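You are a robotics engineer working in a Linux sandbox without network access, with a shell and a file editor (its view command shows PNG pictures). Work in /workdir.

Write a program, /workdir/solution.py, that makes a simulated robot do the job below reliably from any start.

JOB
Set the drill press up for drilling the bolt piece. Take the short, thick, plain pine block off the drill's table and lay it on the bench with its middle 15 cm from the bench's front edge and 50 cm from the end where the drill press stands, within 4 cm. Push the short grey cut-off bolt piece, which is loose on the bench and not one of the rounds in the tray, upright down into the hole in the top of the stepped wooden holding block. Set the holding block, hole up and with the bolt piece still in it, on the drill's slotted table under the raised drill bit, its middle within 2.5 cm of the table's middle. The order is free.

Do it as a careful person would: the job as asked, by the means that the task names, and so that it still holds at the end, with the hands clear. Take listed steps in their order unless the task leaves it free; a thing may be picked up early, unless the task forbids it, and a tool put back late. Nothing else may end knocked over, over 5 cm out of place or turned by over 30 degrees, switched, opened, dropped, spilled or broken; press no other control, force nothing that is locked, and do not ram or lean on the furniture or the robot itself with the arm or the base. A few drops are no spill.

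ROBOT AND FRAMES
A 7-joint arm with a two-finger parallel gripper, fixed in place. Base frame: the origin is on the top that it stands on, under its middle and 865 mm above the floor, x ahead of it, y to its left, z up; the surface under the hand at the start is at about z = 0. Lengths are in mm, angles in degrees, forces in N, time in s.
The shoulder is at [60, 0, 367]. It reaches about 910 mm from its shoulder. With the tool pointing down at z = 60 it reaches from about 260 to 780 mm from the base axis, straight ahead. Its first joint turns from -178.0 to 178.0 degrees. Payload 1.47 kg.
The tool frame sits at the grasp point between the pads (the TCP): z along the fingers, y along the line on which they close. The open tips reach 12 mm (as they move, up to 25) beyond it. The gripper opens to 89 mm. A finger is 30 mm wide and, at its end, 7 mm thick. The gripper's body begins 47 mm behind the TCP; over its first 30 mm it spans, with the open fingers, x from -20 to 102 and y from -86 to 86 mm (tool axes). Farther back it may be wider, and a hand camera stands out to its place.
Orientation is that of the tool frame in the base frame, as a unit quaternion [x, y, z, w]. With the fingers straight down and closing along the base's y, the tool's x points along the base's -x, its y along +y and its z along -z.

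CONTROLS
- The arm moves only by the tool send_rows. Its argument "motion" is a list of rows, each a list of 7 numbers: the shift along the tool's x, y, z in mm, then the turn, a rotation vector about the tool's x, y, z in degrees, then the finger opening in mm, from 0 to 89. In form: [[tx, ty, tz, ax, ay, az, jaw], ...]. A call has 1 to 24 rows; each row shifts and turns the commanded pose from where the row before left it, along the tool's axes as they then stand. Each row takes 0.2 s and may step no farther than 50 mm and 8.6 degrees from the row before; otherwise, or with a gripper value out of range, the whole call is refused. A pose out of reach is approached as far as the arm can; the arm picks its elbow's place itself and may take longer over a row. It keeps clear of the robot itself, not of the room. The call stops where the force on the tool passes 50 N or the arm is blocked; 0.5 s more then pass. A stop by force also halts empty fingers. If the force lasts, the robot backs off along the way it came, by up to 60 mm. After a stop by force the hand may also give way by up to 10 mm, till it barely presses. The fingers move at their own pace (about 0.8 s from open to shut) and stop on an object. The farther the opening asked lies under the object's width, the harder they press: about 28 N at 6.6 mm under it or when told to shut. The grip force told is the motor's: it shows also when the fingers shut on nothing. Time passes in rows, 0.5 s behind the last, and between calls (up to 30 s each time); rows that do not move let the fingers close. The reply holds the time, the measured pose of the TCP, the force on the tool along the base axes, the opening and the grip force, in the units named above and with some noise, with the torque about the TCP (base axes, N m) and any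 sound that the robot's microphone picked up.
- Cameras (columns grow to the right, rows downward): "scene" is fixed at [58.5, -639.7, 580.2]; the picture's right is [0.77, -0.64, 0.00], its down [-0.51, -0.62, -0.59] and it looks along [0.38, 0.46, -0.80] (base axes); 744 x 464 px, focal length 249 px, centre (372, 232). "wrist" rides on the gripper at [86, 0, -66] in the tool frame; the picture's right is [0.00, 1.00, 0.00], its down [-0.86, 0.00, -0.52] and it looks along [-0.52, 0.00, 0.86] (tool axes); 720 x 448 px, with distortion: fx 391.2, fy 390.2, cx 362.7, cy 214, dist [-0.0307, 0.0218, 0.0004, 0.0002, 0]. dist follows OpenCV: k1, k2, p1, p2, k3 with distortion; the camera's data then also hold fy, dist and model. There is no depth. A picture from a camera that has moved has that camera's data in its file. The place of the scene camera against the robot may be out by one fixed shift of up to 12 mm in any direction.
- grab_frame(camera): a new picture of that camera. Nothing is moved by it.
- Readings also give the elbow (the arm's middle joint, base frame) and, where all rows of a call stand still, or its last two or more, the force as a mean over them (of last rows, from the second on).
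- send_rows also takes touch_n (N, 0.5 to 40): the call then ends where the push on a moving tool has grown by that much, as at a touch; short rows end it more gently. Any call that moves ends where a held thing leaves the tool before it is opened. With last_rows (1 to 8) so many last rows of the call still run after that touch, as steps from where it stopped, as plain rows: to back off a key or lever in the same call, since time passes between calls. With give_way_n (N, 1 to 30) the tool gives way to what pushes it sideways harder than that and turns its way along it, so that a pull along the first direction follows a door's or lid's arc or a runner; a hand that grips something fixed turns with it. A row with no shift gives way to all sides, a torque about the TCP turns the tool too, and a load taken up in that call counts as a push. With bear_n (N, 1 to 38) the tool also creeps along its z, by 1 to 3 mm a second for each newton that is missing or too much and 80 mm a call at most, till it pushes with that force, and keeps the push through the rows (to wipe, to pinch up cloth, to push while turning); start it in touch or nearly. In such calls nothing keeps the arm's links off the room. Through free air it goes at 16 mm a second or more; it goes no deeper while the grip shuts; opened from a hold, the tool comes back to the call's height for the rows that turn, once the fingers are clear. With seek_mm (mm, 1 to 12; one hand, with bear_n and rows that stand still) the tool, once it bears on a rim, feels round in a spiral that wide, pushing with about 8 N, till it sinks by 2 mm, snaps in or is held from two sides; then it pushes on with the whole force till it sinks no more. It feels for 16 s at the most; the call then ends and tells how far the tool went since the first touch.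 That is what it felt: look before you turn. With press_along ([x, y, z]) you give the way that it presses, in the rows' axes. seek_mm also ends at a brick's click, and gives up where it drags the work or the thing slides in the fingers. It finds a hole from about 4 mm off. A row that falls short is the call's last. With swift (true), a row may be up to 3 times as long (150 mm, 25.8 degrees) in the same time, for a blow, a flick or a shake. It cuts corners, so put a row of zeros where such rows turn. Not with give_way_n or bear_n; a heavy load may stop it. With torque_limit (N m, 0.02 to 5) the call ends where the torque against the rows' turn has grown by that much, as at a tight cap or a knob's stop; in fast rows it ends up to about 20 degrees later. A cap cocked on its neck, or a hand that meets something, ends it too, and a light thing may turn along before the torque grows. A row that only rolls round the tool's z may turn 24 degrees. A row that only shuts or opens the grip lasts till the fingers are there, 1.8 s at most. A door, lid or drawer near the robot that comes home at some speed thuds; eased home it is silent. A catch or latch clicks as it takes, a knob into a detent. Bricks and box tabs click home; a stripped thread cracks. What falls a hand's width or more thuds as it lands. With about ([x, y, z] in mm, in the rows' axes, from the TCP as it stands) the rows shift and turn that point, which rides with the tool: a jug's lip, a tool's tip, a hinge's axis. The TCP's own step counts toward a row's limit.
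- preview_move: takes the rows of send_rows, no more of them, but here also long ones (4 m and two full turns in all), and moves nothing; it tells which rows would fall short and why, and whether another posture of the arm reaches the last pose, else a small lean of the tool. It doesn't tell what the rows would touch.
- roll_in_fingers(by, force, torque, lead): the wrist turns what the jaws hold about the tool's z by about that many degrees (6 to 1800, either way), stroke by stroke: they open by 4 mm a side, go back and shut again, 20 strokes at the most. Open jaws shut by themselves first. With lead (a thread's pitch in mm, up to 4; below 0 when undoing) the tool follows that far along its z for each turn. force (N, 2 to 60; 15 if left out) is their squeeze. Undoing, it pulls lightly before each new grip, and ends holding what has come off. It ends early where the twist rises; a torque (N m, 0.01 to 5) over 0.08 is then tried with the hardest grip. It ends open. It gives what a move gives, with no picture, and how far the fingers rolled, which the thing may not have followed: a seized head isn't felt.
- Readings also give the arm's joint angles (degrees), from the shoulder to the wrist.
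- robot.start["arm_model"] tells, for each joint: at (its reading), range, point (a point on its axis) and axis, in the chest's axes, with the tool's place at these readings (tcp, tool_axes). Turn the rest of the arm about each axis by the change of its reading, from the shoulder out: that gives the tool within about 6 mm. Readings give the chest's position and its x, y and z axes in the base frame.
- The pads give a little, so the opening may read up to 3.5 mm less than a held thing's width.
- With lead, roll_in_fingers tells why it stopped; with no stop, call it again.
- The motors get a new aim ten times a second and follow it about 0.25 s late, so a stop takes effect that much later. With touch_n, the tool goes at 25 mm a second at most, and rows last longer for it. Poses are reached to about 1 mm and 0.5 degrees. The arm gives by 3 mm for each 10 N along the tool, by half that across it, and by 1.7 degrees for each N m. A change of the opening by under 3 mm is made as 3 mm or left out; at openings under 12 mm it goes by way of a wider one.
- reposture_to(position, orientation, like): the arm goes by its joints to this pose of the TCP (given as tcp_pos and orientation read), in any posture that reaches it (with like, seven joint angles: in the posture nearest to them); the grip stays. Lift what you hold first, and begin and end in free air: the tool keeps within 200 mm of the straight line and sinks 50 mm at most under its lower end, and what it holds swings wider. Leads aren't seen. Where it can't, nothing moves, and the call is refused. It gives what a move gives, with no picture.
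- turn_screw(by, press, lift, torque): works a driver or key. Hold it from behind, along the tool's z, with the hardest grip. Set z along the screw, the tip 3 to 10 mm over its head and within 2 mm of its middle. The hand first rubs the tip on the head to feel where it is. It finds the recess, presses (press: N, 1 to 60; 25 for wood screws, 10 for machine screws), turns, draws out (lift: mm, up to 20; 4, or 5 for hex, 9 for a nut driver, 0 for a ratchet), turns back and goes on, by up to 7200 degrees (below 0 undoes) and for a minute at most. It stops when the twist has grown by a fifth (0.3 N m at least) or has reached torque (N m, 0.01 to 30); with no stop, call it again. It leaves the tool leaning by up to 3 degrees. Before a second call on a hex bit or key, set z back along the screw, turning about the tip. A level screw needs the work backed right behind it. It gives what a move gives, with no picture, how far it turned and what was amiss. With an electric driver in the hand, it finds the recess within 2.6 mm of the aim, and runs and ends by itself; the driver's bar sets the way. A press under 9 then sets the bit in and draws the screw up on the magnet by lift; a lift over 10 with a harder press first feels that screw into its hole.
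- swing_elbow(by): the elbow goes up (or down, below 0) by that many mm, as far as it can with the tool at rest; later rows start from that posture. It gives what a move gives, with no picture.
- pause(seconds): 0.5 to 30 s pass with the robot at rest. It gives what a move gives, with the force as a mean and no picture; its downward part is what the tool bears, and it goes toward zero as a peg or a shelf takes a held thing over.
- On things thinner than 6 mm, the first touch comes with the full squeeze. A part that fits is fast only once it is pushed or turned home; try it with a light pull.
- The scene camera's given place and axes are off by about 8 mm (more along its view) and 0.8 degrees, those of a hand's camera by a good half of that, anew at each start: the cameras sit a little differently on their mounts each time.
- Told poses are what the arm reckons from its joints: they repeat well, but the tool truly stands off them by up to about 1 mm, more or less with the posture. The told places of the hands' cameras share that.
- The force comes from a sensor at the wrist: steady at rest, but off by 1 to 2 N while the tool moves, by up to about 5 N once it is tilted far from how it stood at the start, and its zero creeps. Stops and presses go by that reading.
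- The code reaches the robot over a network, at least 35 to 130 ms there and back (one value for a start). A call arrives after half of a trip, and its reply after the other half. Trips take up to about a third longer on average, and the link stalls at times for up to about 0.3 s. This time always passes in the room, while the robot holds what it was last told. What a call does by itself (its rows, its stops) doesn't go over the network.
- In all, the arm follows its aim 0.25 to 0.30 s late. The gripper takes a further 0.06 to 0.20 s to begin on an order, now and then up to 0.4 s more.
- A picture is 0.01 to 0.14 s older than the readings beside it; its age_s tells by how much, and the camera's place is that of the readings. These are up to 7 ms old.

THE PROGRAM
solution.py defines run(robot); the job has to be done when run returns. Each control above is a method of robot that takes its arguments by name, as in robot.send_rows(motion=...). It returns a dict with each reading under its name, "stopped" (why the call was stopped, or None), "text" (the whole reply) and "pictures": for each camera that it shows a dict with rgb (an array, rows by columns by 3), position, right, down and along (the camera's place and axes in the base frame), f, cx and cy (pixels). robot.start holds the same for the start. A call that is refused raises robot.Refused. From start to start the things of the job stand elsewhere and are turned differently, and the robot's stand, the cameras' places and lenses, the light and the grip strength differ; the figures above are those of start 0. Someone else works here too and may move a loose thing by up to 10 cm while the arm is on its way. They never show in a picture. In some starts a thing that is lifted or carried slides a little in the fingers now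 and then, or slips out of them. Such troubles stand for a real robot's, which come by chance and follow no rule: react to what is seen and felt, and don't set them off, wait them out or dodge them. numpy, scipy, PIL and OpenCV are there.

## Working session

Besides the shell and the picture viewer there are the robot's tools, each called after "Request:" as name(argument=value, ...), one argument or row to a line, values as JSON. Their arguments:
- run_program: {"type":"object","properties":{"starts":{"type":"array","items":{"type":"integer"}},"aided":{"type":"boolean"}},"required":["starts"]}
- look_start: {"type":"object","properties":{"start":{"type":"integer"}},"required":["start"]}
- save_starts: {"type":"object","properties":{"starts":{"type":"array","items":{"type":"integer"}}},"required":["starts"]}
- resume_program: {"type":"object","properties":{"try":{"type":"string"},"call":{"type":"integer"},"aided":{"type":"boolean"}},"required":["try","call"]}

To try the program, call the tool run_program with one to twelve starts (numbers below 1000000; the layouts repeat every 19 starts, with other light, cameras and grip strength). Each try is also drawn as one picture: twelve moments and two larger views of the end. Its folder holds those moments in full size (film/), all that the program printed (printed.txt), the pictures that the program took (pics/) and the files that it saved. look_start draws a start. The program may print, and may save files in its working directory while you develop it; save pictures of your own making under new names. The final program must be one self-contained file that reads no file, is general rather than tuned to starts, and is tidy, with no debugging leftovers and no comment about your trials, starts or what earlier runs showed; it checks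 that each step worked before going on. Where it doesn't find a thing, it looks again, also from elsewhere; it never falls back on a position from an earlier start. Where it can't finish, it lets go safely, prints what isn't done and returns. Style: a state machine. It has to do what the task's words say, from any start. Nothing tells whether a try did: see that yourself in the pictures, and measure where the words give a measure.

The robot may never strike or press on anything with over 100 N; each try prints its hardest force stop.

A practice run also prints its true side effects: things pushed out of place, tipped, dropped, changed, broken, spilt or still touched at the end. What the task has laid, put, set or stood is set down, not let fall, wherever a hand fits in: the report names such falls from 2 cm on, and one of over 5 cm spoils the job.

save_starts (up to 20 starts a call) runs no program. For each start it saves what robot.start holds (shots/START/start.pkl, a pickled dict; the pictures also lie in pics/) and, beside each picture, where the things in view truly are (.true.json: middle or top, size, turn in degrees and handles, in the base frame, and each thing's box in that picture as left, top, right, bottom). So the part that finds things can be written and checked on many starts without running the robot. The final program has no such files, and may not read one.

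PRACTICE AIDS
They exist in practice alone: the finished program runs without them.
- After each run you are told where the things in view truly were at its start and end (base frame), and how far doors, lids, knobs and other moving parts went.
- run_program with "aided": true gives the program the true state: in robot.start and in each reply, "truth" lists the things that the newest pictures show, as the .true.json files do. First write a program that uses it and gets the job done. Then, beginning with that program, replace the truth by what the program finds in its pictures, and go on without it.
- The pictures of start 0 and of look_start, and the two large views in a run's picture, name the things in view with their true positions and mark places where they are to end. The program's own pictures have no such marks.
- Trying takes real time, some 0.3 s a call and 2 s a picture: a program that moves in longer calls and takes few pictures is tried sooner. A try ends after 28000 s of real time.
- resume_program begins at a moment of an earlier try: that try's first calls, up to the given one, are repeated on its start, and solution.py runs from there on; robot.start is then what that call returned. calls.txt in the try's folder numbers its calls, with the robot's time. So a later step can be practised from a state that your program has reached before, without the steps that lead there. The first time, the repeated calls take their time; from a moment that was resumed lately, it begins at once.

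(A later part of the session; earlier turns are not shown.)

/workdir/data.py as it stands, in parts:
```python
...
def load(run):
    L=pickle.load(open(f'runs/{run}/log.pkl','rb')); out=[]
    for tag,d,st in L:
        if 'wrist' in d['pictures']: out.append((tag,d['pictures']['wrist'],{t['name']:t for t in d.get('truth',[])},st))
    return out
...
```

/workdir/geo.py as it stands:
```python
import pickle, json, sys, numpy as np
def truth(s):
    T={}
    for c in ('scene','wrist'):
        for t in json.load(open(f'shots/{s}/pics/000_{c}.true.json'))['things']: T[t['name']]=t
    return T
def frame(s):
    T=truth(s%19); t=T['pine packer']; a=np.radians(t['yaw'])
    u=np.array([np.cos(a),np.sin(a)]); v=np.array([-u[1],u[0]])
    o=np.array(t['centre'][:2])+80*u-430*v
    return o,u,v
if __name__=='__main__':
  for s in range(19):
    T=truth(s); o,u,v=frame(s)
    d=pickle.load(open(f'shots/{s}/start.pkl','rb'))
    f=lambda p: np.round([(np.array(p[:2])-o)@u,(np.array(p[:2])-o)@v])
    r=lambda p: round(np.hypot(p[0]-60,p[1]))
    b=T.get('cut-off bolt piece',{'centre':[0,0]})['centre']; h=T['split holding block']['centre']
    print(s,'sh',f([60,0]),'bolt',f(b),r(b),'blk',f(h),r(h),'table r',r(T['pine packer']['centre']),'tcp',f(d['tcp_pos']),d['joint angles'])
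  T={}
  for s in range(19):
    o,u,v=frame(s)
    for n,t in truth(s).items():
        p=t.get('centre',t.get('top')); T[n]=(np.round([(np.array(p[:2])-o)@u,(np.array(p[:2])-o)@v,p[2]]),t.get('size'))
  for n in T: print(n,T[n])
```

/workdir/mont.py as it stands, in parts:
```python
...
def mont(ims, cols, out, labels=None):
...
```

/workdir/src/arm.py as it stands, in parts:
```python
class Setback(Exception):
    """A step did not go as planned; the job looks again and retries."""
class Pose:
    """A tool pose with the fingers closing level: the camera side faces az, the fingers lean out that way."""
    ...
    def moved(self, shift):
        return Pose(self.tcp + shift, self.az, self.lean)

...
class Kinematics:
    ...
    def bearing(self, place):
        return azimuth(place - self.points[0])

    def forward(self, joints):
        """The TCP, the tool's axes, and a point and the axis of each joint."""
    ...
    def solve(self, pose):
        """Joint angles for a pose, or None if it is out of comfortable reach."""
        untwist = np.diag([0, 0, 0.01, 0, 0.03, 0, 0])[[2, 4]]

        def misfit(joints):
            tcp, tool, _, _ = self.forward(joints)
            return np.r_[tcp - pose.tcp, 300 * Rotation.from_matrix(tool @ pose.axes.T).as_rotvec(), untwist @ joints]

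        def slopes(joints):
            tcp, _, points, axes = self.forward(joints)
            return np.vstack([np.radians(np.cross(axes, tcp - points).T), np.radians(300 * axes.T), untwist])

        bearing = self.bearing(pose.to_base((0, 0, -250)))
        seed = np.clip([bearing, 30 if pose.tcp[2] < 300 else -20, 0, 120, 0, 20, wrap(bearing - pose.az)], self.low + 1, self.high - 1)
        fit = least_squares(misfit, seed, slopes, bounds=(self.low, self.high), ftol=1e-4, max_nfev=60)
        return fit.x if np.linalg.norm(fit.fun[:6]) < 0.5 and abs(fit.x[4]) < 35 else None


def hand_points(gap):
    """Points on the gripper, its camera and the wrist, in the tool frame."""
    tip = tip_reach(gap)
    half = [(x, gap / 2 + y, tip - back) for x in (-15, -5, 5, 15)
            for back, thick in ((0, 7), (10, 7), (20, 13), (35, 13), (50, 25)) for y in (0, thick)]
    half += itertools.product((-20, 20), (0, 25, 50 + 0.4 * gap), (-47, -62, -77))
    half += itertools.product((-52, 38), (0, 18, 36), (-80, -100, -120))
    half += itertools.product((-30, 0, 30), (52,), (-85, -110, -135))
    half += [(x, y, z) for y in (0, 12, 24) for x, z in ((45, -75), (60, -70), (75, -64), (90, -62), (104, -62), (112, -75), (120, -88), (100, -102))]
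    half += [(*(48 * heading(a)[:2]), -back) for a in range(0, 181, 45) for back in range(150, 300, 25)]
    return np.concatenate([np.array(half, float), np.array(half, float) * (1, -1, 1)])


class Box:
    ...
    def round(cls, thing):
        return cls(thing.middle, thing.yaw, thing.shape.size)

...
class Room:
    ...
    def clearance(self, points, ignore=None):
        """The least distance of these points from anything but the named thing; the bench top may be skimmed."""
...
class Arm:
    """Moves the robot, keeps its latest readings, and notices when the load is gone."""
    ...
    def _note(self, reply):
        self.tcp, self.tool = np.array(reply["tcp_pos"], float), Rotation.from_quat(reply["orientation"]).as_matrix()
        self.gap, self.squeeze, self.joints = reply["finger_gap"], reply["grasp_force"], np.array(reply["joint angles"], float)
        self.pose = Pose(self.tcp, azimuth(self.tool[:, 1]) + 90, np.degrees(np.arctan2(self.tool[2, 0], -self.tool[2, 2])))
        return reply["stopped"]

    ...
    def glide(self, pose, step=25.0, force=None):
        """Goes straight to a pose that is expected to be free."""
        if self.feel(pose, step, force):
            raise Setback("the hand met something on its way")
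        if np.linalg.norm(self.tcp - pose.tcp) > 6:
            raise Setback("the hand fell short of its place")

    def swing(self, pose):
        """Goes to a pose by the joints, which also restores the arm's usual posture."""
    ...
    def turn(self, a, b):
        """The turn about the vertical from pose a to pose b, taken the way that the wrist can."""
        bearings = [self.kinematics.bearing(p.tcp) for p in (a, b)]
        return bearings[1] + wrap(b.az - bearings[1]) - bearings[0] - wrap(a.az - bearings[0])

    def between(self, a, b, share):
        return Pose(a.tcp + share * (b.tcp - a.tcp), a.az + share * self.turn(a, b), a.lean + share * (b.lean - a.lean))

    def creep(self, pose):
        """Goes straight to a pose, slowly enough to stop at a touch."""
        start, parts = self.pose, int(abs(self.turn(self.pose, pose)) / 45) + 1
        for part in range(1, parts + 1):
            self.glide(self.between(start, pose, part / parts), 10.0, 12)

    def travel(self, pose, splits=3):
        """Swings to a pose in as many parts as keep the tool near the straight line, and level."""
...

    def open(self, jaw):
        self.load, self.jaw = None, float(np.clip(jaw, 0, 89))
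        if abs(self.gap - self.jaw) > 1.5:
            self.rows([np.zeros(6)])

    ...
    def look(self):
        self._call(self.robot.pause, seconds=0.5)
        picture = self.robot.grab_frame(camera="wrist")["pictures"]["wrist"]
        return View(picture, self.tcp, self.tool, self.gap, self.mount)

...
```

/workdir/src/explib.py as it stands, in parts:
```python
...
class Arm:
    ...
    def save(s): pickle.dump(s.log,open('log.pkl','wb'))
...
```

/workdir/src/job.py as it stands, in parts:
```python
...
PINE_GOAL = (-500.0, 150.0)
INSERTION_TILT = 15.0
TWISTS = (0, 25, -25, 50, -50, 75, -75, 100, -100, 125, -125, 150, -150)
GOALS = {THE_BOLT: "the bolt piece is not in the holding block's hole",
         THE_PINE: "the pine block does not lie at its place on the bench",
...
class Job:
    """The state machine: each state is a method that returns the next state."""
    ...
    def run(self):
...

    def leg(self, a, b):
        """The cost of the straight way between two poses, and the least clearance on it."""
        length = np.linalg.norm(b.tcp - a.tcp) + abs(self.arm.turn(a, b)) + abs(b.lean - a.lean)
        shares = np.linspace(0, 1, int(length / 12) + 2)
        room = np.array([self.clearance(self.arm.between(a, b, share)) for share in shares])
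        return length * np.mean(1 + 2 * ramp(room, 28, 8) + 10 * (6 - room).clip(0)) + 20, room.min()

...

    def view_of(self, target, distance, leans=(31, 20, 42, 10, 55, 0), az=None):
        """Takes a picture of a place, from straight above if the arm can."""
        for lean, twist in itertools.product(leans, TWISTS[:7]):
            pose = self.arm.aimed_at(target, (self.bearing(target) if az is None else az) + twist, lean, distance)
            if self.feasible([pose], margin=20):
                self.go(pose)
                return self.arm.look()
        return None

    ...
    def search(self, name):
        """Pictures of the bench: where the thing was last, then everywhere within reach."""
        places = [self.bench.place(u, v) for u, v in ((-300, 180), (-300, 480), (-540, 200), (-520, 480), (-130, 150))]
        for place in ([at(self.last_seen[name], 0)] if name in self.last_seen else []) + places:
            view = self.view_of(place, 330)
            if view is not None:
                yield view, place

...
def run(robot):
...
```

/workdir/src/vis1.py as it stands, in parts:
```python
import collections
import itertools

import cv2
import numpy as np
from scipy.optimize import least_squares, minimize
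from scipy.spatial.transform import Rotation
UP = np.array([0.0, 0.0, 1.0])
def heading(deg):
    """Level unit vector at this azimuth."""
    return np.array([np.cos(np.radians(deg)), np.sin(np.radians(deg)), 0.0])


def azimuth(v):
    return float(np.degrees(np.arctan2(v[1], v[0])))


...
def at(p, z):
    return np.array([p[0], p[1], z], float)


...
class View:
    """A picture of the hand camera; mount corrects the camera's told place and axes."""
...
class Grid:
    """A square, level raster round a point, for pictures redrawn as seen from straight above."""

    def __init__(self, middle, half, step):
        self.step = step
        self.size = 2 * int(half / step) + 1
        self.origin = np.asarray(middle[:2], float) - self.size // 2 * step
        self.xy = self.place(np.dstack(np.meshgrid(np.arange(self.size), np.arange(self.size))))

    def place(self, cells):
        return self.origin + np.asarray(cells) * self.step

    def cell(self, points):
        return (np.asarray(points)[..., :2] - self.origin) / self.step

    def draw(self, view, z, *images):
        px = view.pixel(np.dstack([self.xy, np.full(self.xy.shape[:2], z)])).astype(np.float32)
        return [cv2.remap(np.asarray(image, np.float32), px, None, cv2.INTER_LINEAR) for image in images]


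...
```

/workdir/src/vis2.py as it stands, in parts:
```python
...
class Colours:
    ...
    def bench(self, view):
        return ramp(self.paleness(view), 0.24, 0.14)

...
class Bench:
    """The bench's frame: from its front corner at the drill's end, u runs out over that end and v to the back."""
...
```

```bash
cd /workdir && wc -l src/*.py | tail -12; head -125 runs/007_start5/trace.txt | cut -c1-175
```

```text
  279 src/arm.py
   54 src/dev.py
   28 src/exp1.py
   47 src/exp2.py
   51 src/exp3.py
   11 src/exp4.py
   24 src/exp5.py
   76 src/explib.py
  484 src/job.py
  177 src/vis1.py
  234 src/vis2.py
 1465 total
== survey
1 repo 0  t4 [ 371.4 -311.3  419.6] az-45 l50 F [-0.2  0.5  0.1] g 88.8 0.1 [-45 -36   0 158   0   8   0] 
3 PIC  pin [ 764. -367.  151.] y-45 t0 spl [ 432. -381.   23.] y-45 t0
4 repo 0  t7 [500.3   0.4 419.6] az0 l50 F [-0.3  0.8  0.5] g 88.8 0.0 [  0 -36   0 158   0   8   0] 
6 PIC  pin [ 764. -367.  151.] y-45 t0 cut [ 530. -147.   14.] y165 t0 spl [ 432. -381.   23.] y-45 t0
7 repo 0  t11 [ 575.7 -238.3  368.1] az-25 l60 F [-0.7  0.8  0.7] g 88.8 0.1 [-22   0  -2 144   1 -25   0] 
9 PIC  pin [ 764. -367.  151.] y-45 t0 spl [ 432. -381.   23.] y-45 t0
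10 repo 0  t14 [ 555.3 -162.7  235.7] az-18 l35 F [-0.5  0.3  0.3] g 88.8 0.1 [-17   6  -1 145   1  -5   0] 
12 PIC  pin [ 764. -367.  151.] y-45 t0 cut [ 530. -147.   14.] y165 t0 spl [ 432. -381.   23.] y-45 t0
13 repo 0  t18 [ 577.7 -221.6  241.5] az47 l0 F [0.3 0.1 0. ] g 88.8 0.0 [-24  23   2 102   0  56 -70] 
15 PIC  pin [ 764. -367.  151.] y-45 t0 cut [ 530. -147.   14.] y165 t0 spl [ 432. -381.   23.] y-45 t0
16 repo 0  t22 [ 414.1 -284.3  156. ] az-39 l50 F [-0.3  0.4  0.1] g 88.8 0.1 [-40  26   1 160   0 -56   0] 
18 PIC  pin [ 764. -367.  151.] y-45 t0 cut [ 530. -147.   14.] y165 t0 spl [ 432. -381.   23.] y-45 t0
19 repo 0  t26 [ 427.2 -417.7  241.9] az-118 l0 F [ 0.5 -0.1  0.2] g 88.8 0.2 [-49  21   0 104   0  55  70] 
21 PIC  pin [ 764. -367.  151.] y-45 t0 cut [ 530. -147.   14.] y165 t0 spl [ 432. -381.   23.] y-45 t0
22 repo 0  t29 [ 388.8 -344.1  278.8] az-46 l15 F [ 0.2  0.2 -0.2] g 88.8 0.1 [-51  -4   4 135   1  34  -1] 
24 PIC  pin [ 764. -367.  151.] y-45 t0 cut [ 530. -147.   14.] y165 t0 spl [ 432. -381.   23.] y-45 t0
   note holding block [-304.5  182.6    0. ] y-45.6 s0.90 [173.   48.   46.5]
   note bolt piece [-400.9  418.2    0. ] y0.0 s1.00 [10.  10.  26.6]
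   mount [0.92, -0.9, 8.34, 0.24, 0.27, 0.08] bench [ 517.6 -725.5    0. ] -45.0 table [-81.  444.5 135. ]
== find_bolt
25 repo 0  t38 [-398.2  289.9  253.8] az-32 l23 F [-0.2  0.2  0.2] g 88.8 0.1 [-33  -9   1 150   0  17   0] 
26 repo 0  t39 [-435.3  400.2  228.4] az-17 l31 F [0.  0.6 0.2] g 88.8 0.0 [-21  -5   5 156   5  -2  -4] 
28 PIC  pin [-79.3 427.7 151. ] y-45 t0 cut [-400.3  417.8   14. ] y165 t0 spl [-304.1  183.1   23. ] y-45 t0
29 repo 0  t42 [-435.8  399.9  103.1] az-17 l31 F [-0.2  0.   0.3] g 88.8 0.1 [-17  24   0 153   0 -28   0] 
31 PIC  pin [-79.3 427.7 151. ] y-45 t0 cut [-400.3  417.8   14. ] y165 t0 spl [-304.1  183.1   23. ] y-45 t0
32 repo 0  t44 [-416.6  409.8  107.5] az-17 l18 F [0.  0.2 0.1] g 88.8 0.1 [-18  20   0 143  -1  -1   0] 
33 repo 0  t46 [-398.   419.4  112. ] az-17 l5 F [0.4 0.1 0. ] g 88.8 0.0 [-18  24   1 128   0  24   0] 
35 PIC  pin [-79.3 427.7 151. ] y-45 t0 cut [-400.3  417.8   14. ] y165 t0 spl [-304.1  183.1   23. ] y-45 t0
   note bolt piece [-400.6  418.     0. ] y0.0 s1.00 [10.  10.  26.6]
== pick_up
36 send 1  t48 [-398.   419.4  112. ] az-17 l5 F [0.4 0.2 0.1] g 31.3 0.1 [-18  24   1 128   0  23   0] 
37 repo 0  t49 [-399.8  418.    81.7] az-17 l-0 F [0.3 0.  0.2] g 31.3 0.1 [-18  30   0 123   0  28   0] 
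39 PIC  pin [-79.3 427.7 151. ] y-45 t0 cut [-400.3  417.8   14. ] y165 t0 spl [-304.1  183.1   23. ] y-45 t0
   note bolt piece [-401.2  416.4    0. ] y0.0 s1.00 [10.  10.  26.6]
40 send 1  t51 [-401.8  416.6   80.6] az-17 l0 F [ 0.2 -0.1  0.6] g 31.3 0.1 [-18  29   0 124   0  27   0] 
41 send 8 {'touch_n': 8} t53 [-401.1  415.7   40.6] az-17 l-0 F [0.2 0.1 0. ] g 31.3 0.1 [-18  36   0 122   0  23   0] 
43 PIC  pin [-79.3 427.7 151. ] y-45 t0 cut [-400.3  417.8   14. ] y165 t0 spl [-304.1  183.1   23. ] y-45 t0
   note bolt piece [-403.5  416.2    0. ] y0.0 s1.00 [10.  10.  26.6]
44 send 1  t56 [-401.1  415.7   40.8] az-17 l-0 F [0.1 0.1 0.1] g 9.7 25.1 [-18  36   0 122   0  23   0] 
45 send 1  t56 [-401.1  415.7   40.8] az-17 l-0 F [0.1 0.1 0. ] g 9.7 24.8 [-18  36   0 122   0  23   0] 
46 send 5  t58 [-401.6  416.6   80.6] az-17 l-0 F [ 0.4 -0.3 -0.1] g 9.7 24.5 [-18  29   0 123   0  28   0] 
== insert_bolt
47 repo 0  t60 [-345.1  229.3  136.8] az-37 l10 F [ 0.3  0.1 -0.2] g 9.7 24.8 [-42  18   1 133   0  18  -4] 
48 repo 0  t61 [-331.1  182.9  114. ] az-46 l15 F [-0.5  0.3 -0.1] g 9.7 24.5 [-44  23  -1 134   2   9  -2] 
50 PIC  pin [-79.3 427.7 151. ] y-45 t0 cut [-322.5  183.1   88. ] y138 t15 spl [-304.1  183.1   23. ] y-45 t0
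   hole (array([-299.3,  182.5,   46.5]), 'err(out,aside)', array([-0.1,  0.1]))
51 send 6 {'touch_n': 6} t64 [-321.   182.2   95.8] az-46 l15 F [0.1 0.2 0.3] g 9.7 24.6 [-44  27  -2 131   2   7  -1] 
53 PIC  pin [-79.3 427.7 151. ] y-45 t0 cut [-311.9  182.4   70. ] y137 t15 spl [-304.1  183.1   23. ] y-45 t0
   hole (array([-299.3,  182.2,   46.5]), 'err(out,aside)', array([-0.1, -0.2]))
54 send 5 {'touch_n': 6} t67 [-302.8  182.6   93.5] az-46 l15 F [-0.3  0.5 -0.3] g 9.7 24.8 [-44  30  -2 127   2   9  -1] 
55 send 1  t68 [-303.1  182.8   93.3] az-46 l15 F [-0.3  0.6 -0.3] g 9.7 24.6 [-44  30  -2 127   2   9  -1] 
56 send 1  t68 [-304.1  182.1   93.4] az-46 l15 F [-0.1  0.3 -0.3] g 9.7 25.0 [-44  29  -2 127   2   8  -1] 
57 send 13 {'touch_n': 2} t71 [-303.   182.1   87. ] az-46 l15 F [0.  0.3 0.1] g 9.7 24.8 [-45  31  -1 127   3   8  -2] stopped in row 10: the force on the tool changed by as 
58 send 11 {'bear_n': 3} t74 [-311.7  182.3   85.1] az-46 l15 F [0.7 0.4 2.2] g 9.7 24.9 [-45  30   0 129   3   6  -2] 
59 send 11 {'bear_n': 3} t76 [-299.7  181.7   75.8] az-46 l-0 F [0.  0.2 0. ] g 9.7 25.4 [-44  36  -2 112   2  32  -2] 
60 send 1  t78 [-299.7  181.7   75.7] az-46 l-0 F [0.  0.3 0.1] g 18.1 0.1 [-44  36  -2 112   2  32  -2] 
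61 send 6  t79 [-300.2  181.6  101.3] az-46 l-0 F [ 0.3  0.2 -0.2] g 18.1 0.0 [-44  33  -2 113   2  35  -1] 
== press_bolt
62 send 1  t80 [-300.1  181.7  101.3] az-46 l-0 F [ 0.4  0.3 -0.1] g 0.0 19.2 [-44  33  -2 113   2  35  -1] 
63 repo 0  t81 [-301.7  181.8  102.2] az-46 l-0 F [0.5 0.  0.1] g 0.0 18.8 [-44  32  -2 113   2  35  -1] 
64 send 24 {'touch_n': 10} t87 [-300.7  181.6   73.7] az-46 l0 F [-0.1 -0.1  0.5] g 0.0 18.6 [-44  36  -2 113   2  31  -2] stopped in row 24: the force on the tool changed by 
65 send 5  t88 [-302.2  181.3  111.7] az-46 l-0 F [0.5 0.3 0. ] g 0.0 18.9 [-44  31  -2 113   2  36  -1] 
66 repo 0  t90 [-343.8  183.7  228.5] az-46 l31 F [-0.4  0.8  0. ] g 0.0 18.6 [-42   2  -4 148   0  -1   0] 
68 PIC  pin [-79.3 427.7 151. ] y-45 t0 cut [-297.1  181.6   36. ] y157 t0 spl [-303.4  182.4   23. ] y-45 t0
   note holding block [-302.8  182.3    0. ] y-46.4 s0.94 [173.   48.   46.5]
== find_pine
69 repo 0  t93 [-307.4  243.8  240.2] az-43 l39 F [-0.3  0.   0.4] g 0.0 19.0 [-12   8 -27 145  -1 -10   7] 
70 repo 0  t94 [-270.7  304.4  251.6] az-40 l46 F [0.5 0.9 0.1] g 0.0 18.7 [ -2  16 -29 139   5 -19   8] 
71 repo 0  t96 [-199.5  422.5  275.4] az-35 l62 F [-0.4  0.8  0.5] g 0.0 19.3 [ 10  37 -36 121   4 -31  22] 
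73 PIC  pin [-79.3 427.7 151. ] y-45 t0 spl [-303.4  182.4   23. ] y-45 t0
   note pine block [-79.6 427.5 135. ] y-45.0 s0.98 [75. 45. 32.]
== pick_up
74 send 1  t100 [-199.2  423.9  274.8] az-35 l62 F [-0.7  0.7  0.2] g 66.8 0.0 [ 10  37 -36 120   4 -30  22] 
75 repo 0  t101 [-180.   425.7  229.7] az-40 l62 F [-0.1  0.9 -0.3] g 66.8 0.0 [ 16  50 -44 114   5 -29  35] 
76 repo 0  t102 [-160.7  427.7  183.6] az-45 l62 F [-0.5  0.6 -0.1] g 66.8 0.2 [ 19  64 -51 107   5 -25  50] 
78 PIC  pin [-79.3 427.7 151. ] y-45 t0 spl [-303.4  182.4   23. ] y-45 t0
   note pine block [-79.6 427.  135. ] y-45.0 s0.99 [75. 45. 32.]
79 send 1  t104 [-161.7  426.4  183.1] az-45 l62 F [-0.4  0.6  0.2] g 66.8 0.0 [ 19  64 -51 107   5 -26  50] 
80 send 13 {'touch_n': 8} t107 [-101.1  426.4  163.3] az-45 l62 F [-0.6  0.5  0.3] g 66.8 0.0 [  9  72 -48  90   5 -20  50] 
82 PIC  pin [-79.3 427.7 151. ] y-45 t0 spl [-303.4  182.4   23. ] y-45 t0
   note pine block [-79.3 427.2 135. ] y-45.4 s0.95 [75. 45. 32.]
83 send 1  t110 [-101.3  426.4  163.1] az-45 l62 F [-0.6  0.4  0.6] g 45.1 24.4 [  9  71 -48  90   5 -20  50] 
84 send 1  t111 [-101.2  426.4  163.1] az-45 l62 F [-0.5  0.5  0.5] g 45.1 24.4 [  9  72 -48  90   5 -20  50] 
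85 send 3  t112 [-102.   427.4  173.7] az-45 l62 F [-0.7  0.8 -0.4] g 45.1 25.0 [  9  69 -48  91   4 -20  49] 
== put_down
86 send 5 {'touch_n': 12} t116 [-141.1  398.   179.8] az-12 l62 F [-0.6  1.   0.1] g 45.1 25.4 [-19  60 -31  91 -44 -49  48] 
87 send 5 {'touch_n': 12} t119 [-180.1  368.2  185.9] az21 l62 F [-0.6  0.9  0.6] g 45.1 24.8 [-40  79 -30  45 -80 -73  67] 
88 send 24 {'touch_n': 12} t129 [-362.8  228.6  125.7] az46 l62 F [0.4 0.7 0.7] g 45.1 24.7 [ -60   71  -10   74 -116  -85   30] 
89 send 17 {'touch_n': 12} t136 [-493.3  130.8   82.6] az64 l62 F [0.5 0.5 0.7] g 45.1 24.4 [ -70   75  -13   77 -137  -91   10] 
90 send 10 {'touch_n': 6} t139 [-493.   130.5   36.7] az65 l62 F [0.3 0.7 0.6] g 45.1 25.0 [ -70   85  -13   67 -135  -92   11] 
91 send 13 {'touch_n': 8} t141 [-492.6  129.7   28.1] az66 l62 F [0.3 0.7 0.5] g 45.1 24.3 [ -70   87  -14   65 -135  -92   11] stopped in row 8: the force on the tool changed
92 send 1  t142 [-492.6  129.7   28.1] az66 l62 F [0.3 0.7 0.9] g 67.2 0.0 [ -70   87  -14   64 -135  -92   11] 
93 send 6 {'touch_n': 12} t145 [-475.6   83.3   54.8] az65 l62 F [0.2 1.  1.4] g 67.2 0.2 [ -90   94   28   45 -175  -95   36] 
== find_pine
94 send 10 {'touch_n': 12} t150 [-502.3  103.9  141.1] az32 l46 F [0.  0.6 0.8] g 67.2 0.0 [-106   45   20  112 -150  -55   35] 
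95 send 10 {'touch_n': 12} t154 [-530.4  123.9  228.7] az-2 l31 F [-0.1  0.5  0.4] g 67.2 0.1 [-109    2   20  144 -133  -43   55] 
97 PIC  pin [-500.   149.8   16. ] y65 t0 cut [-297.1  181.6   36. ] y158 t0 spl [-303.4  182.4   23. ] y-45 t0
   note pine block [-500.9  151.     0. ] y64.6 s0.96 [75. 45. 32.]
== find_block
98 repo 0  t160 [-507.1  131.3  229.1] az-7 l31 F [-0.3  0.4  0.4] g 67.2 0.0 [-26 -36 -46 168   5  23 -67] 
99 repo 0  t161 [-482.9  138.7  228.6] az-13 l31 F [0.  0.2 0.3] g 67.2 0.1 [-18 -32 -49 167   2  17 -57] 
100 repo 0  t162 [-436.1  153.6  228.8] az-24 l31 F [-0.5  0.5  0.2] g 67.2 0.1 [ -6 -22 -52 163   3   6 -39] 
101 repo 0  t163 [-388.9  168.6  228.7] az-35 l31 F [-0.5  0.6  0.1] g 67.2 0.1 [  7 -11 -57 156   5   0 -22] 
102 repo 0  t164 [-365.2  175.7  229.2] az-40 l31 F [-0.6  0.6  0.2] g 67.2 0.1 [ 20  -5 -67 152   7  -1 -15] 
103 repo 0  t166 [-341.7  183.1  228.2] az-46 l31 F [-0.4  0.4  0.2] g 67.2 0.0 [-37   2  -8 148  -2  -1   2] 
105 PIC  pin [-500.   149.8   16. ] y65 t0 cut [-297.1  181.6   36. ] y158 t0 spl [-303.4  182.4   23. ] y-45 t0
   note holding block [-303.3  182.8    0. ] y-46.4 s0.89 [173.   48.   46.5]
== pick_up
106 send 1  t169 [-342.2  182.9  228.1] az-46 l31 F [-0.3  0.3  0.1] g 69.9 0.0 [-38   2  -7 148   2  -1  -1] 
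107 send 15 {'touch_n': 12} t177 [-326.7  183.    80.2] az-46 l57 F [-0.8  0.7  0.4] g 69.9 0.2 [-45  53   0 141   1 -70   0] 
109 PIC  pin [-500.   149.8   16. ] y65 t0 cut [-297.1  181.6   36. ] y158 t0 spl [-303.4  182.4   23. ] y-45 t0
   note holding block [-302.1  182.5    0. ] y-46.4 s0.83 [173.   48.   46.5]
110 send 1  t178 [-325.4  182.9   80. ] az-47 l57 F [-1.   0.7  0.3] g 69.9 0.1 [-45  53   0 140   1 -70   0] 
111 send 9 {'touch_n': 8} t181 [-325.1  183.    39.4] az-47 l57 F [-0.9  0.4  0.4] g 69.9 0.0 [-45  62   0 134   1 -73   0] 
113 PIC  pin [-500.   149.8   16. ] y65 t0 cut [-297.1  181.6   36. ] y158 t0 spl [-303.4  182.4   23. ] y-45 t0
   note holding block [-302.1  182.5    0. ] y-46.4 s0.82 [173.   48.   46.5]
114 send 1  t184 [-325.7  182.7   40. ] az-46 l57 F [-0.8  0.5  0.5] g 48.3 25.2 [-45  61   0 135   1 -73   0] 
115 send 1  t184 [-325.7  182.7   40. ] az-46 l57 F [-1.2  0.8  1.3] g 48.3 24.8 [-45  61   0 135   1 -73   0] 
116 send 4  t186 [-325.5  183.3   80.4] az-46 l57 F [-0.9  0.4 -1.1] g 48.3 24.7 [-45  53   0 140   1 -70   0] 
== set_on_table
!! set_on_table: there is no clear way
== recover
== set_on_table
!! set_on_table: there is no clear way
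```

```bash
cd /workdir && cat > replay.py <<'EOF'
"""replay(run, ncalls) -> Job whose robot returned the logged replies (stops when the call kind differs or at ncalls)"""
import pickle, numpy as np
exec(''.join(open(f'/workdir/src/{n}.py').read() for n in('vis1','vis2','arm','job')))
np.set_printoptions(precision=1,suppress=True,linewidth=200)
class End(BaseException): pass
class Rep:
    class Refused(Exception): pass
    def __init__(s,run,n): s.start,s.log=pickle.load(open(f'/workdir/runs/{run}/log.pkl','rb')); s.i=0; s.n=min(n,len(s.log))
    def __getattr__(s,name):
        def f(**k):
            if s.i>=s.n or s.log[s.i][0]!=name: raise End()
            s.i+=1; d=s.log[s.i-1][2]
            if isinstance(d,str): raise s.Refused(d)
            return d
        return f
def replay(run,n=10**6):
    r=Rep(run,n); j=Job(r)
    try: j.run()
    except End: pass
    return j
def allviews(run,mount=None):
    """{call number: View} with .T truth"""
    import re,ast
    if mount is None: mount=np.array(ast.literal_eval(re.search(r'mount (\[.*?\])',open(f'/workdir/runs/{run}/trace.txt').read()).group(1)))
    st,log=pickle.load(open(f'/workdir/runs/{run}/log.pkl','rb')); out={}
    for i,(name,k,d) in enumerate(log):
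        if name=='grab_frame' and 'wrist' in d['pictures']:
            v=View(d['pictures']['wrist'],np.array(st['tcp_pos']),Rotation.from_quat(st['orientation']).as_matrix(),st['finger_gap'],mount); v.T={t['name']:t for t in d.get('truth',[])}; out[i+1]=v
        elif not isinstance(d,str) and 'tcp_pos' in d: st=d
    return out
if __name__=='__main__':
    import sys; from mont import mont
    V=allviews(sys.argv[1],np.zeros(6)); ns=[int(a) for a in sys.argv[2:]]
    mont([(255*(V[n].picture['rgb'][...,::-1]/255.)**.75).astype(np.uint8) for n in ns],min(len(ns),2 if len(ns)<5 else 3),'v/l.png',ns)
EOF
python - <<'EOF'
s=open('/workdir/src/arm.py').read()
a=s.index('    def creep(self'); b=s.index('    def open(self')
s=s[:a]+'''    def travel(self, pose, stray, splits=3):
        """Swings to a pose in as many parts as keep the tool level and within stray of the straight line."""
        joints, half = self.kinematics.solve(pose), self.between(self.pose, pose, 0.5)
        if joints is not None and splits:
            tcp, tool, _, _ = self.kinematics.forward((self.joints + joints) / 2)
            strays = np.linalg.norm(tcp - half.tcp) + 120 * np.linalg.norm(tool[2] - half.axes[2]) > stray
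            if strays and self.kinematics.solve(half) is not None:
                self.travel(half, stray, splits - 1)
                return self.travel(pose, stray, splits - 1)
        self.swing(pose)

'''+s[b:]
open('/workdir/src/arm.py','w').write(s)
s=open('/workdir/src/job.py').read()
a=s.index('    def leg(self'); b=s.index('    def view_of(self')
s=s[:a]+'''    def leg(self, a, b, least):
        """The cost of the straight way between two poses and the least clearance on it, or None if it is barred."""
        shares = np.linspace(0, 1, int(self.arm.span(a, b) / 12) + 2)
        room = min(self.clearance(self.arm.between(a, b, share)) for share in shares)
        if room < least or room < ROOMY and abs(self.arm.turn(a, b)) + abs(b.lean - a.lean) > 22:
            return None
        if any(self.arm.kinematics.solve(self.arm.between(a, b, share)) is None for share in shares[:0:-6]):
            return None
        return self.arm.span(a, b) * (3 if room < ROOMY else 1) + 20, room

    def route(self, start, goal):
        """The cheapest way through poses above the two ends and back from them, as (pose, clearance) for each leg."""
        poses = [start, goal]
        for end, other in ((start, goal), (goal, start)):
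            rises = {0, 25, 70, max(0, round(other.tcp[2] - end.tcp[2] + 10))}
            backs = [0 * UP, -50 * self.bench.u, -110 * self.bench.u, -110 * self.bench.v, 70 * self.bench.u]
            poses += [end.moved(rise * UP + back) for rise in rises for back in backs]
            poses += [Pose(end.tcp + 60 * UP, end.az, lean) for lean in (20, 40) if not self.arm.load]
        half = self.arm.between(start, goal, 0.5)
        poses += [half.moved(30 * UP + out * heading(self.bearing(half.tcp))) for out in (-80, 80, 160)]
        least = min(5.0, self.clearance(start) - 2, self.clearance(goal) - 2)
        queue, reached = [(0.0, 0.0, 0, None, [])], set()
        while queue:
            queue.sort(key=lambda entry: -entry[0])
            _, cost, index, unchecked_from, legs = queue.pop()
            pose = poses[index]
            if index in reached:
                continue
            if unchecked_from:
                leg = self.leg(unchecked_from, pose, least)
                if leg:
                    queue.append((cost + leg[0] + self.arm.span(pose, goal), cost + leg[0], index, None, legs + [(pose, leg[1])]))
            elif pose is goal:
                return legs
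            else:
                reached.add(index)
                queue += [(cost + self.arm.span(pose, p) + self.arm.span(p, goal) + (20 if p is goal else 40), cost, i, pose, legs)
                          for i, p in enumerate(poses)]
        raise Setback("there is no clear way")

    def go(self, goal):
        """Goes to a pose: briskly where there is room, and elsewhere slowly enough to stop at a touch."""
        for pose, room in self.route(self.arm.pose, goal):
            if room < ROOMY:
                self.arm.glide(pose, 10.0, 12)
            else:
                self.arm.travel(pose, min(room / 2, 20 if self.arm.load else 45))

'''+s[b:]
s=s.replace("INSERTION_TILT = 15.0\n","INSERTION_TILT = 15.0\nROOMY = 14.0\n")
open('/workdir/src/job.py','w').write(s)
s=open('/workdir/src/arm.py').read()
s=s.replace('''    def between(self''','''    def span(self, a, b):
        return np.linalg.norm(b.tcp - a.tcp) + abs(self.turn(a, b)) + abs(b.lean - a.lean)

    def between(self''')
s=s.replace("def hand_points(gap):","@functools.lru_cache(maxsize=None)\ndef hand_points(gap):")
open('/workdir/src/arm.py','w').write(s)
s=open('/workdir/src/vis1.py').read().replace("import itertools\n","import functools\nimport itertools\n",1).replace(", minimize","")
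open('/workdir/src/vis1.py','w').write(s)
EOF
cat > t5.py <<'EOF'
from replay import *
from geo import frame
j=replay('007_start5',24); b=j.bench; R=j.room
U,V=np.meshgrid(np.arange(-900,100,2.),np.arange(-100,800,2.))
m=cv2.remap(R.spare,R.grid.cell(b.place(U[...,None],V[...,None])).astype(np.float32),None,cv2.INTER_NEAREST)
np.save('clutter.npy',m==0); cv2.imwrite('v/a.png',np.where(m==0,0,np.clip(100+m*2,0,255)).astype(np.uint8)[::-1])
class Rr: pass
for s in (18,8,5,15):
    r=Rr(); r.start=pickle.load(open(f'shots/{s}/start.pkl','rb')); K=Arm(r).kinematics; o,u,v=frame(s); b=Bench(at(o,0),azimuth(u))
    for l in (53,57,61): print(s,l,[K.solve(Pose(b.place(uu,450,197),b.yaw,l)) for uu in (-298,-270)])
for l in (45,50,53,57,61): print(l,[r for r in range(300,950,10) if K.solve(Pose([60+r-23,0,40],0,l)) is not None and K.solve(Pose([60+r-23,0,80],0,l)) is not None][::100], K.solve(Pose([60+459-23,0,40],0,l)))
EOF
python t5.py
```

```text
18 53 [None, None]
18 57 [None, None]
18 61 [None, None]
8 53 [None, None]
8 57 [None, None]
8 61 [None, None]
5 53 [None, None]
5 57 [None, None]
5 61 [None, None]
15 53 [array([ 68.7,  49.6, -48.4, 117. ,   1.9, -17.3,  44.3]), array([ 63.1,  51.1, -45.3, 110.8,   1.6, -15.2,  42.8])]
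15 57 [array([ 72.2,  54.5, -52.4, 117.9,   2.7, -21.8,  48.9]), array([ 66.7,  55.6, -49.6, 111.8,   2.3, -19.8,  47.2])]
15 61 [array([ 75.6,  60.3, -56.6, 118.5,   3.3, -25.7,  54.5]), array([ 70.2,  61. , -54.2, 112.4,   3.1, -23.8,  52.6])]
45 [360] [ -0.   51.6   0.  150.   -0.  -66.7  -0. ]
50 [390] [ -0.   56.8   0.  148.4  -0.  -75.2  -0. ]
53 [410] [ -0.   60.    0.  147.1  -0.  -80.   -0. ]
57 [390] [ -0.   64.1  -0.  145.   -0.  -86.1  -0. ]
61 [350] [ 47.8  84.  -36.2 143.9  11.7 -87.   52.5]
```

View /workdir/v/a.png

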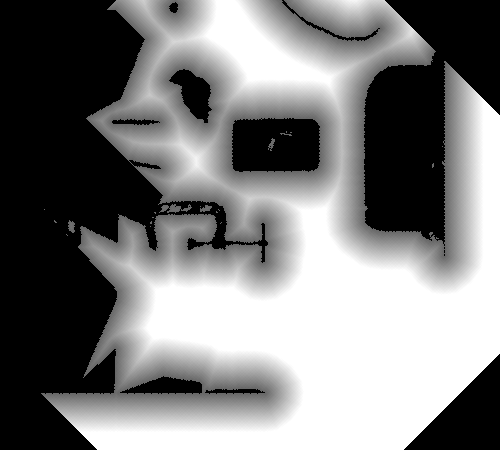

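```bash
cd /workdir && cat > t5.py <<'EOF'
import pickle,sys
src=''.join(open(f'/workdir/src/{n}.py').read() for n in('vis1','vis2','arm','job')).replace('abs(fit.x[4]) < 35','True').replace('0.03, 0, 0])','W5, 0, 0])')
exec(src)
from geo import frame
class Rr: pass
for W5 in (0.03,0.08):
  print('W5',W5)
  for s in (18,5,15):
    r=Rr(); r.start=pickle.load(open(f'shots/{s}/start.pkl','rb')); A=Arm(r); K=A.kinematics; o,u,v=frame(s); b=Bench(at(o,0),azimuth(u))
    P=lambda u,v,z,a,l:Pose(b.place(u,v,z),b.yaw+a,l)
    for n,a,c in (('blk',P(-320,120,80,0,57),P(-298,450,197,0,57)),('in ',P(-298,450,197,0,57),P(-102,450,178,0,57)),('p+ ',P(-230,430,175,0,60),P(-495,130,85,100,60)),('p- ',P(-230,430,175,0,60),P(-500,170,85,-90,60))):
        Q=[K.solve(A.between(a,c,t)) for t in np.linspace(0,1,7)]
        print(s,n,' | '.join('None' if q is None else '%d,%d,%d,%d,%d'%tuple(q[[0,1,2,4,5]]) for q in Q))
EOF
python t5.py; grep -n -i "refus\|no way" -B3 runs/004_start4/calls.txt | cut -c1-300 | head; tail -5 runs/004_start4/printed.txt | cut -c1-300
```

```text
W5 0.03
18 blk -106,58,25,-23,-68 | -74,50,9,-14,-79 | -50,45,1,-2,-81 | -20,40,-12,8,-75 | 17,41,-36,13,-62 | -48,7,29,-140,38 | -23,7,11,-128,36
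18 in  -23,7,11,-128,36 | -34,12,19,-130,36 | -33,16,15,-131,34 | -29,20,10,-132,31 | 31,51,-53,4,-31 | 24,52,-50,3,-29 | 18,54,-46,3,-27
18 p+  -37,18,18,-139,40 | -28,37,0,0,-70 | -101,52,42,-26,-55 | -54,14,-9,104,58 | -135,34,53,52,39 | -149,49,54,5,50 | -132,43,37,4,67
18 p-  -37,18,18,-139,40 | 12,17,-27,-121,40 | 47,30,-59,-99,30 | 51,32,-59,-78,33 | 53,37,-59,-56,32 | 50,39,-56,-39,33 | 49,47,-53,-15,31
5 blk -76,54,17,-9,-65 | -51,48,3,-2,-66 | -27,45,-10,4,-63 | 0,45,-30,8,-55 | 24,50,-47,6,-45 | -28,21,8,-135,32 | -11,22,-3,-122,29
5 in  -11,22,-3,-122,29 | -12,27,-5,-122,26 | -11,32,-8,-122,22 | 24,57,-51,2,-20 | 18,59,-48,2,-18 | 0,54,-37,-106,0 | 6,64,-42,1,-11
5 p+  30,61,-55,3,-28 | -20,41,-5,1,-54 | -95,63,56,-5,-46 | -86,28,36,110,37 | -125,52,60,45,22 | -135,61,58,1,42 | -123,52,44,6,63
5 p-  30,61,-55,3,-28 | 25,41,-47,-110,18 | 41,50,-61,-78,14 | 57,69,-65,-1,11 | 44,49,-56,-38,31 | 45,53,-55,-20,36 | 39,53,-52,-12,42
15 blk -31,58,21,-6,-52 | -9,51,6,-2,-53 | 11,48,-7,2,-51 | 33,47,-23,5,-46 | 51,50,-37,5,-38 | 64,52,-47,3,-30 | 72,54,-52,2,-21
15 in  72,54,-52,2,-21 | 65,56,-49,2,-19 | 59,58,-45,1,-17 | None | 47,65,-40,0,-10 | 41,69,-37,0,-5 | 34,75,-34,0,1
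15 p+  59,63,-47,2,-23 | 12,47,3,0,-44 | -46,66,56,-4,-34 | -58,56,61,89,9 | -68,56,56,38,25 | -76,64,55,6,46 | -65,58,40,10,69
15 p-  59,63,-47,2,-23 | 64,57,-55,-104,3 | 76,61,-62,-61,5 | 76,55,-56,-50,20 | 80,60,-57,-27,27 | 66,49,-44,-38,42 | 65,52,-45,-25,46
W5 0.08
18 blk -132,76,47,-11,-59 | -102,60,34,-10,-74 | -59,46,10,-1,-80 | 4,48,-36,3,-73 | 28,48,-48,7,-60 | -93,19,71,-139,47 | -45,8,33,-127,38
18 in  -45,8,33,-127,38 | -51,14,36,-129,39 | -52,19,35,-131,39 | -49,23,30,-132,37 | 32,53,-56,0,-31 | 25,54,-52,0,-29 | 19,55,-48,0,-27
18 p+  -46,20,27,-139,42 | -29,37,0,0,-70 | -121,75,62,0,-48 | -57,14,-6,104,58 | -154,55,63,13,26 | -152,52,55,0,50 | -137,46,41,0,67
18 p-  -46,20,27,-139,42 | 23,20,-38,-121,36 | None | 73,65,-65,0,6 | 72,61,-62,0,18 | 65,56,-58,0,26 | 54,53,-54,0,30
5 blk -91,60,32,-6,-63 | -59,49,11,-1,-66 | -14,47,-24,1,-62 | 12,52,-44,1,-54 | 28,54,-53,0,-44 | 38,54,-58,0,-34 | -8,22,-6,-122,28
5 in  -8,22,-6,-122,28 | -11,27,-6,-122,25 | 31,56,-55,0,-22 | 25,57,-52,0,-20 | 18,59,-48,0,-18 | None | 6,64,-42,0,-11
5 p+  31,62,-57,0,-28 | -16,42,-10,0,-54 | -11,24,-23,145,45 | -86,28,36,109,36 | -136,68,63,0,15 | -136,62,58,0,42 | -128,56,48,0,63
5 p-  31,62,-57,0,-28 | None | 53,70,-66,0,-2 | 57,69,-65,0,11 | 57,66,-62,0,24 | 52,63,-59,0,34 | 45,59,-55,0,41
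15 blk -43,63,36,-1,-51 | -14,52,12,0,-53 | 16,48,-13,0,-51 | 39,50,-32,0,-46 | 55,52,-43,0,-38 | 65,53,-49,0,-30 | 72,54,-53,0,-21
15 in  72,54,-53,0,-21 | 66,56,-49,0,-19 | 59,58,-46,0,-17 | 53,61,-43,0,-13 | 47,65,-40,0,-10 | 41,69,-37,0,-5 | 34,76,-34,0,1
15 p+  59,63,-49,0,-23 | 10,47,5,0,-44 | -47,68,58,0,-34 | -69,73,64,0,-8 | -78,71,62,0,20 | -74,62,53,11,47 | -72,64,48,0,68
15 p-  59,63,-49,0,-23 | None | 83,72,-64,0,-1 | 87,72,-64,0,11 | 87,71,-62,0,24 | 84,68,-59,0,34 | 78,65,-56,0,43
           ~~~~~~~~~~~~^^
Refused: it found no way there; nothing moved
```

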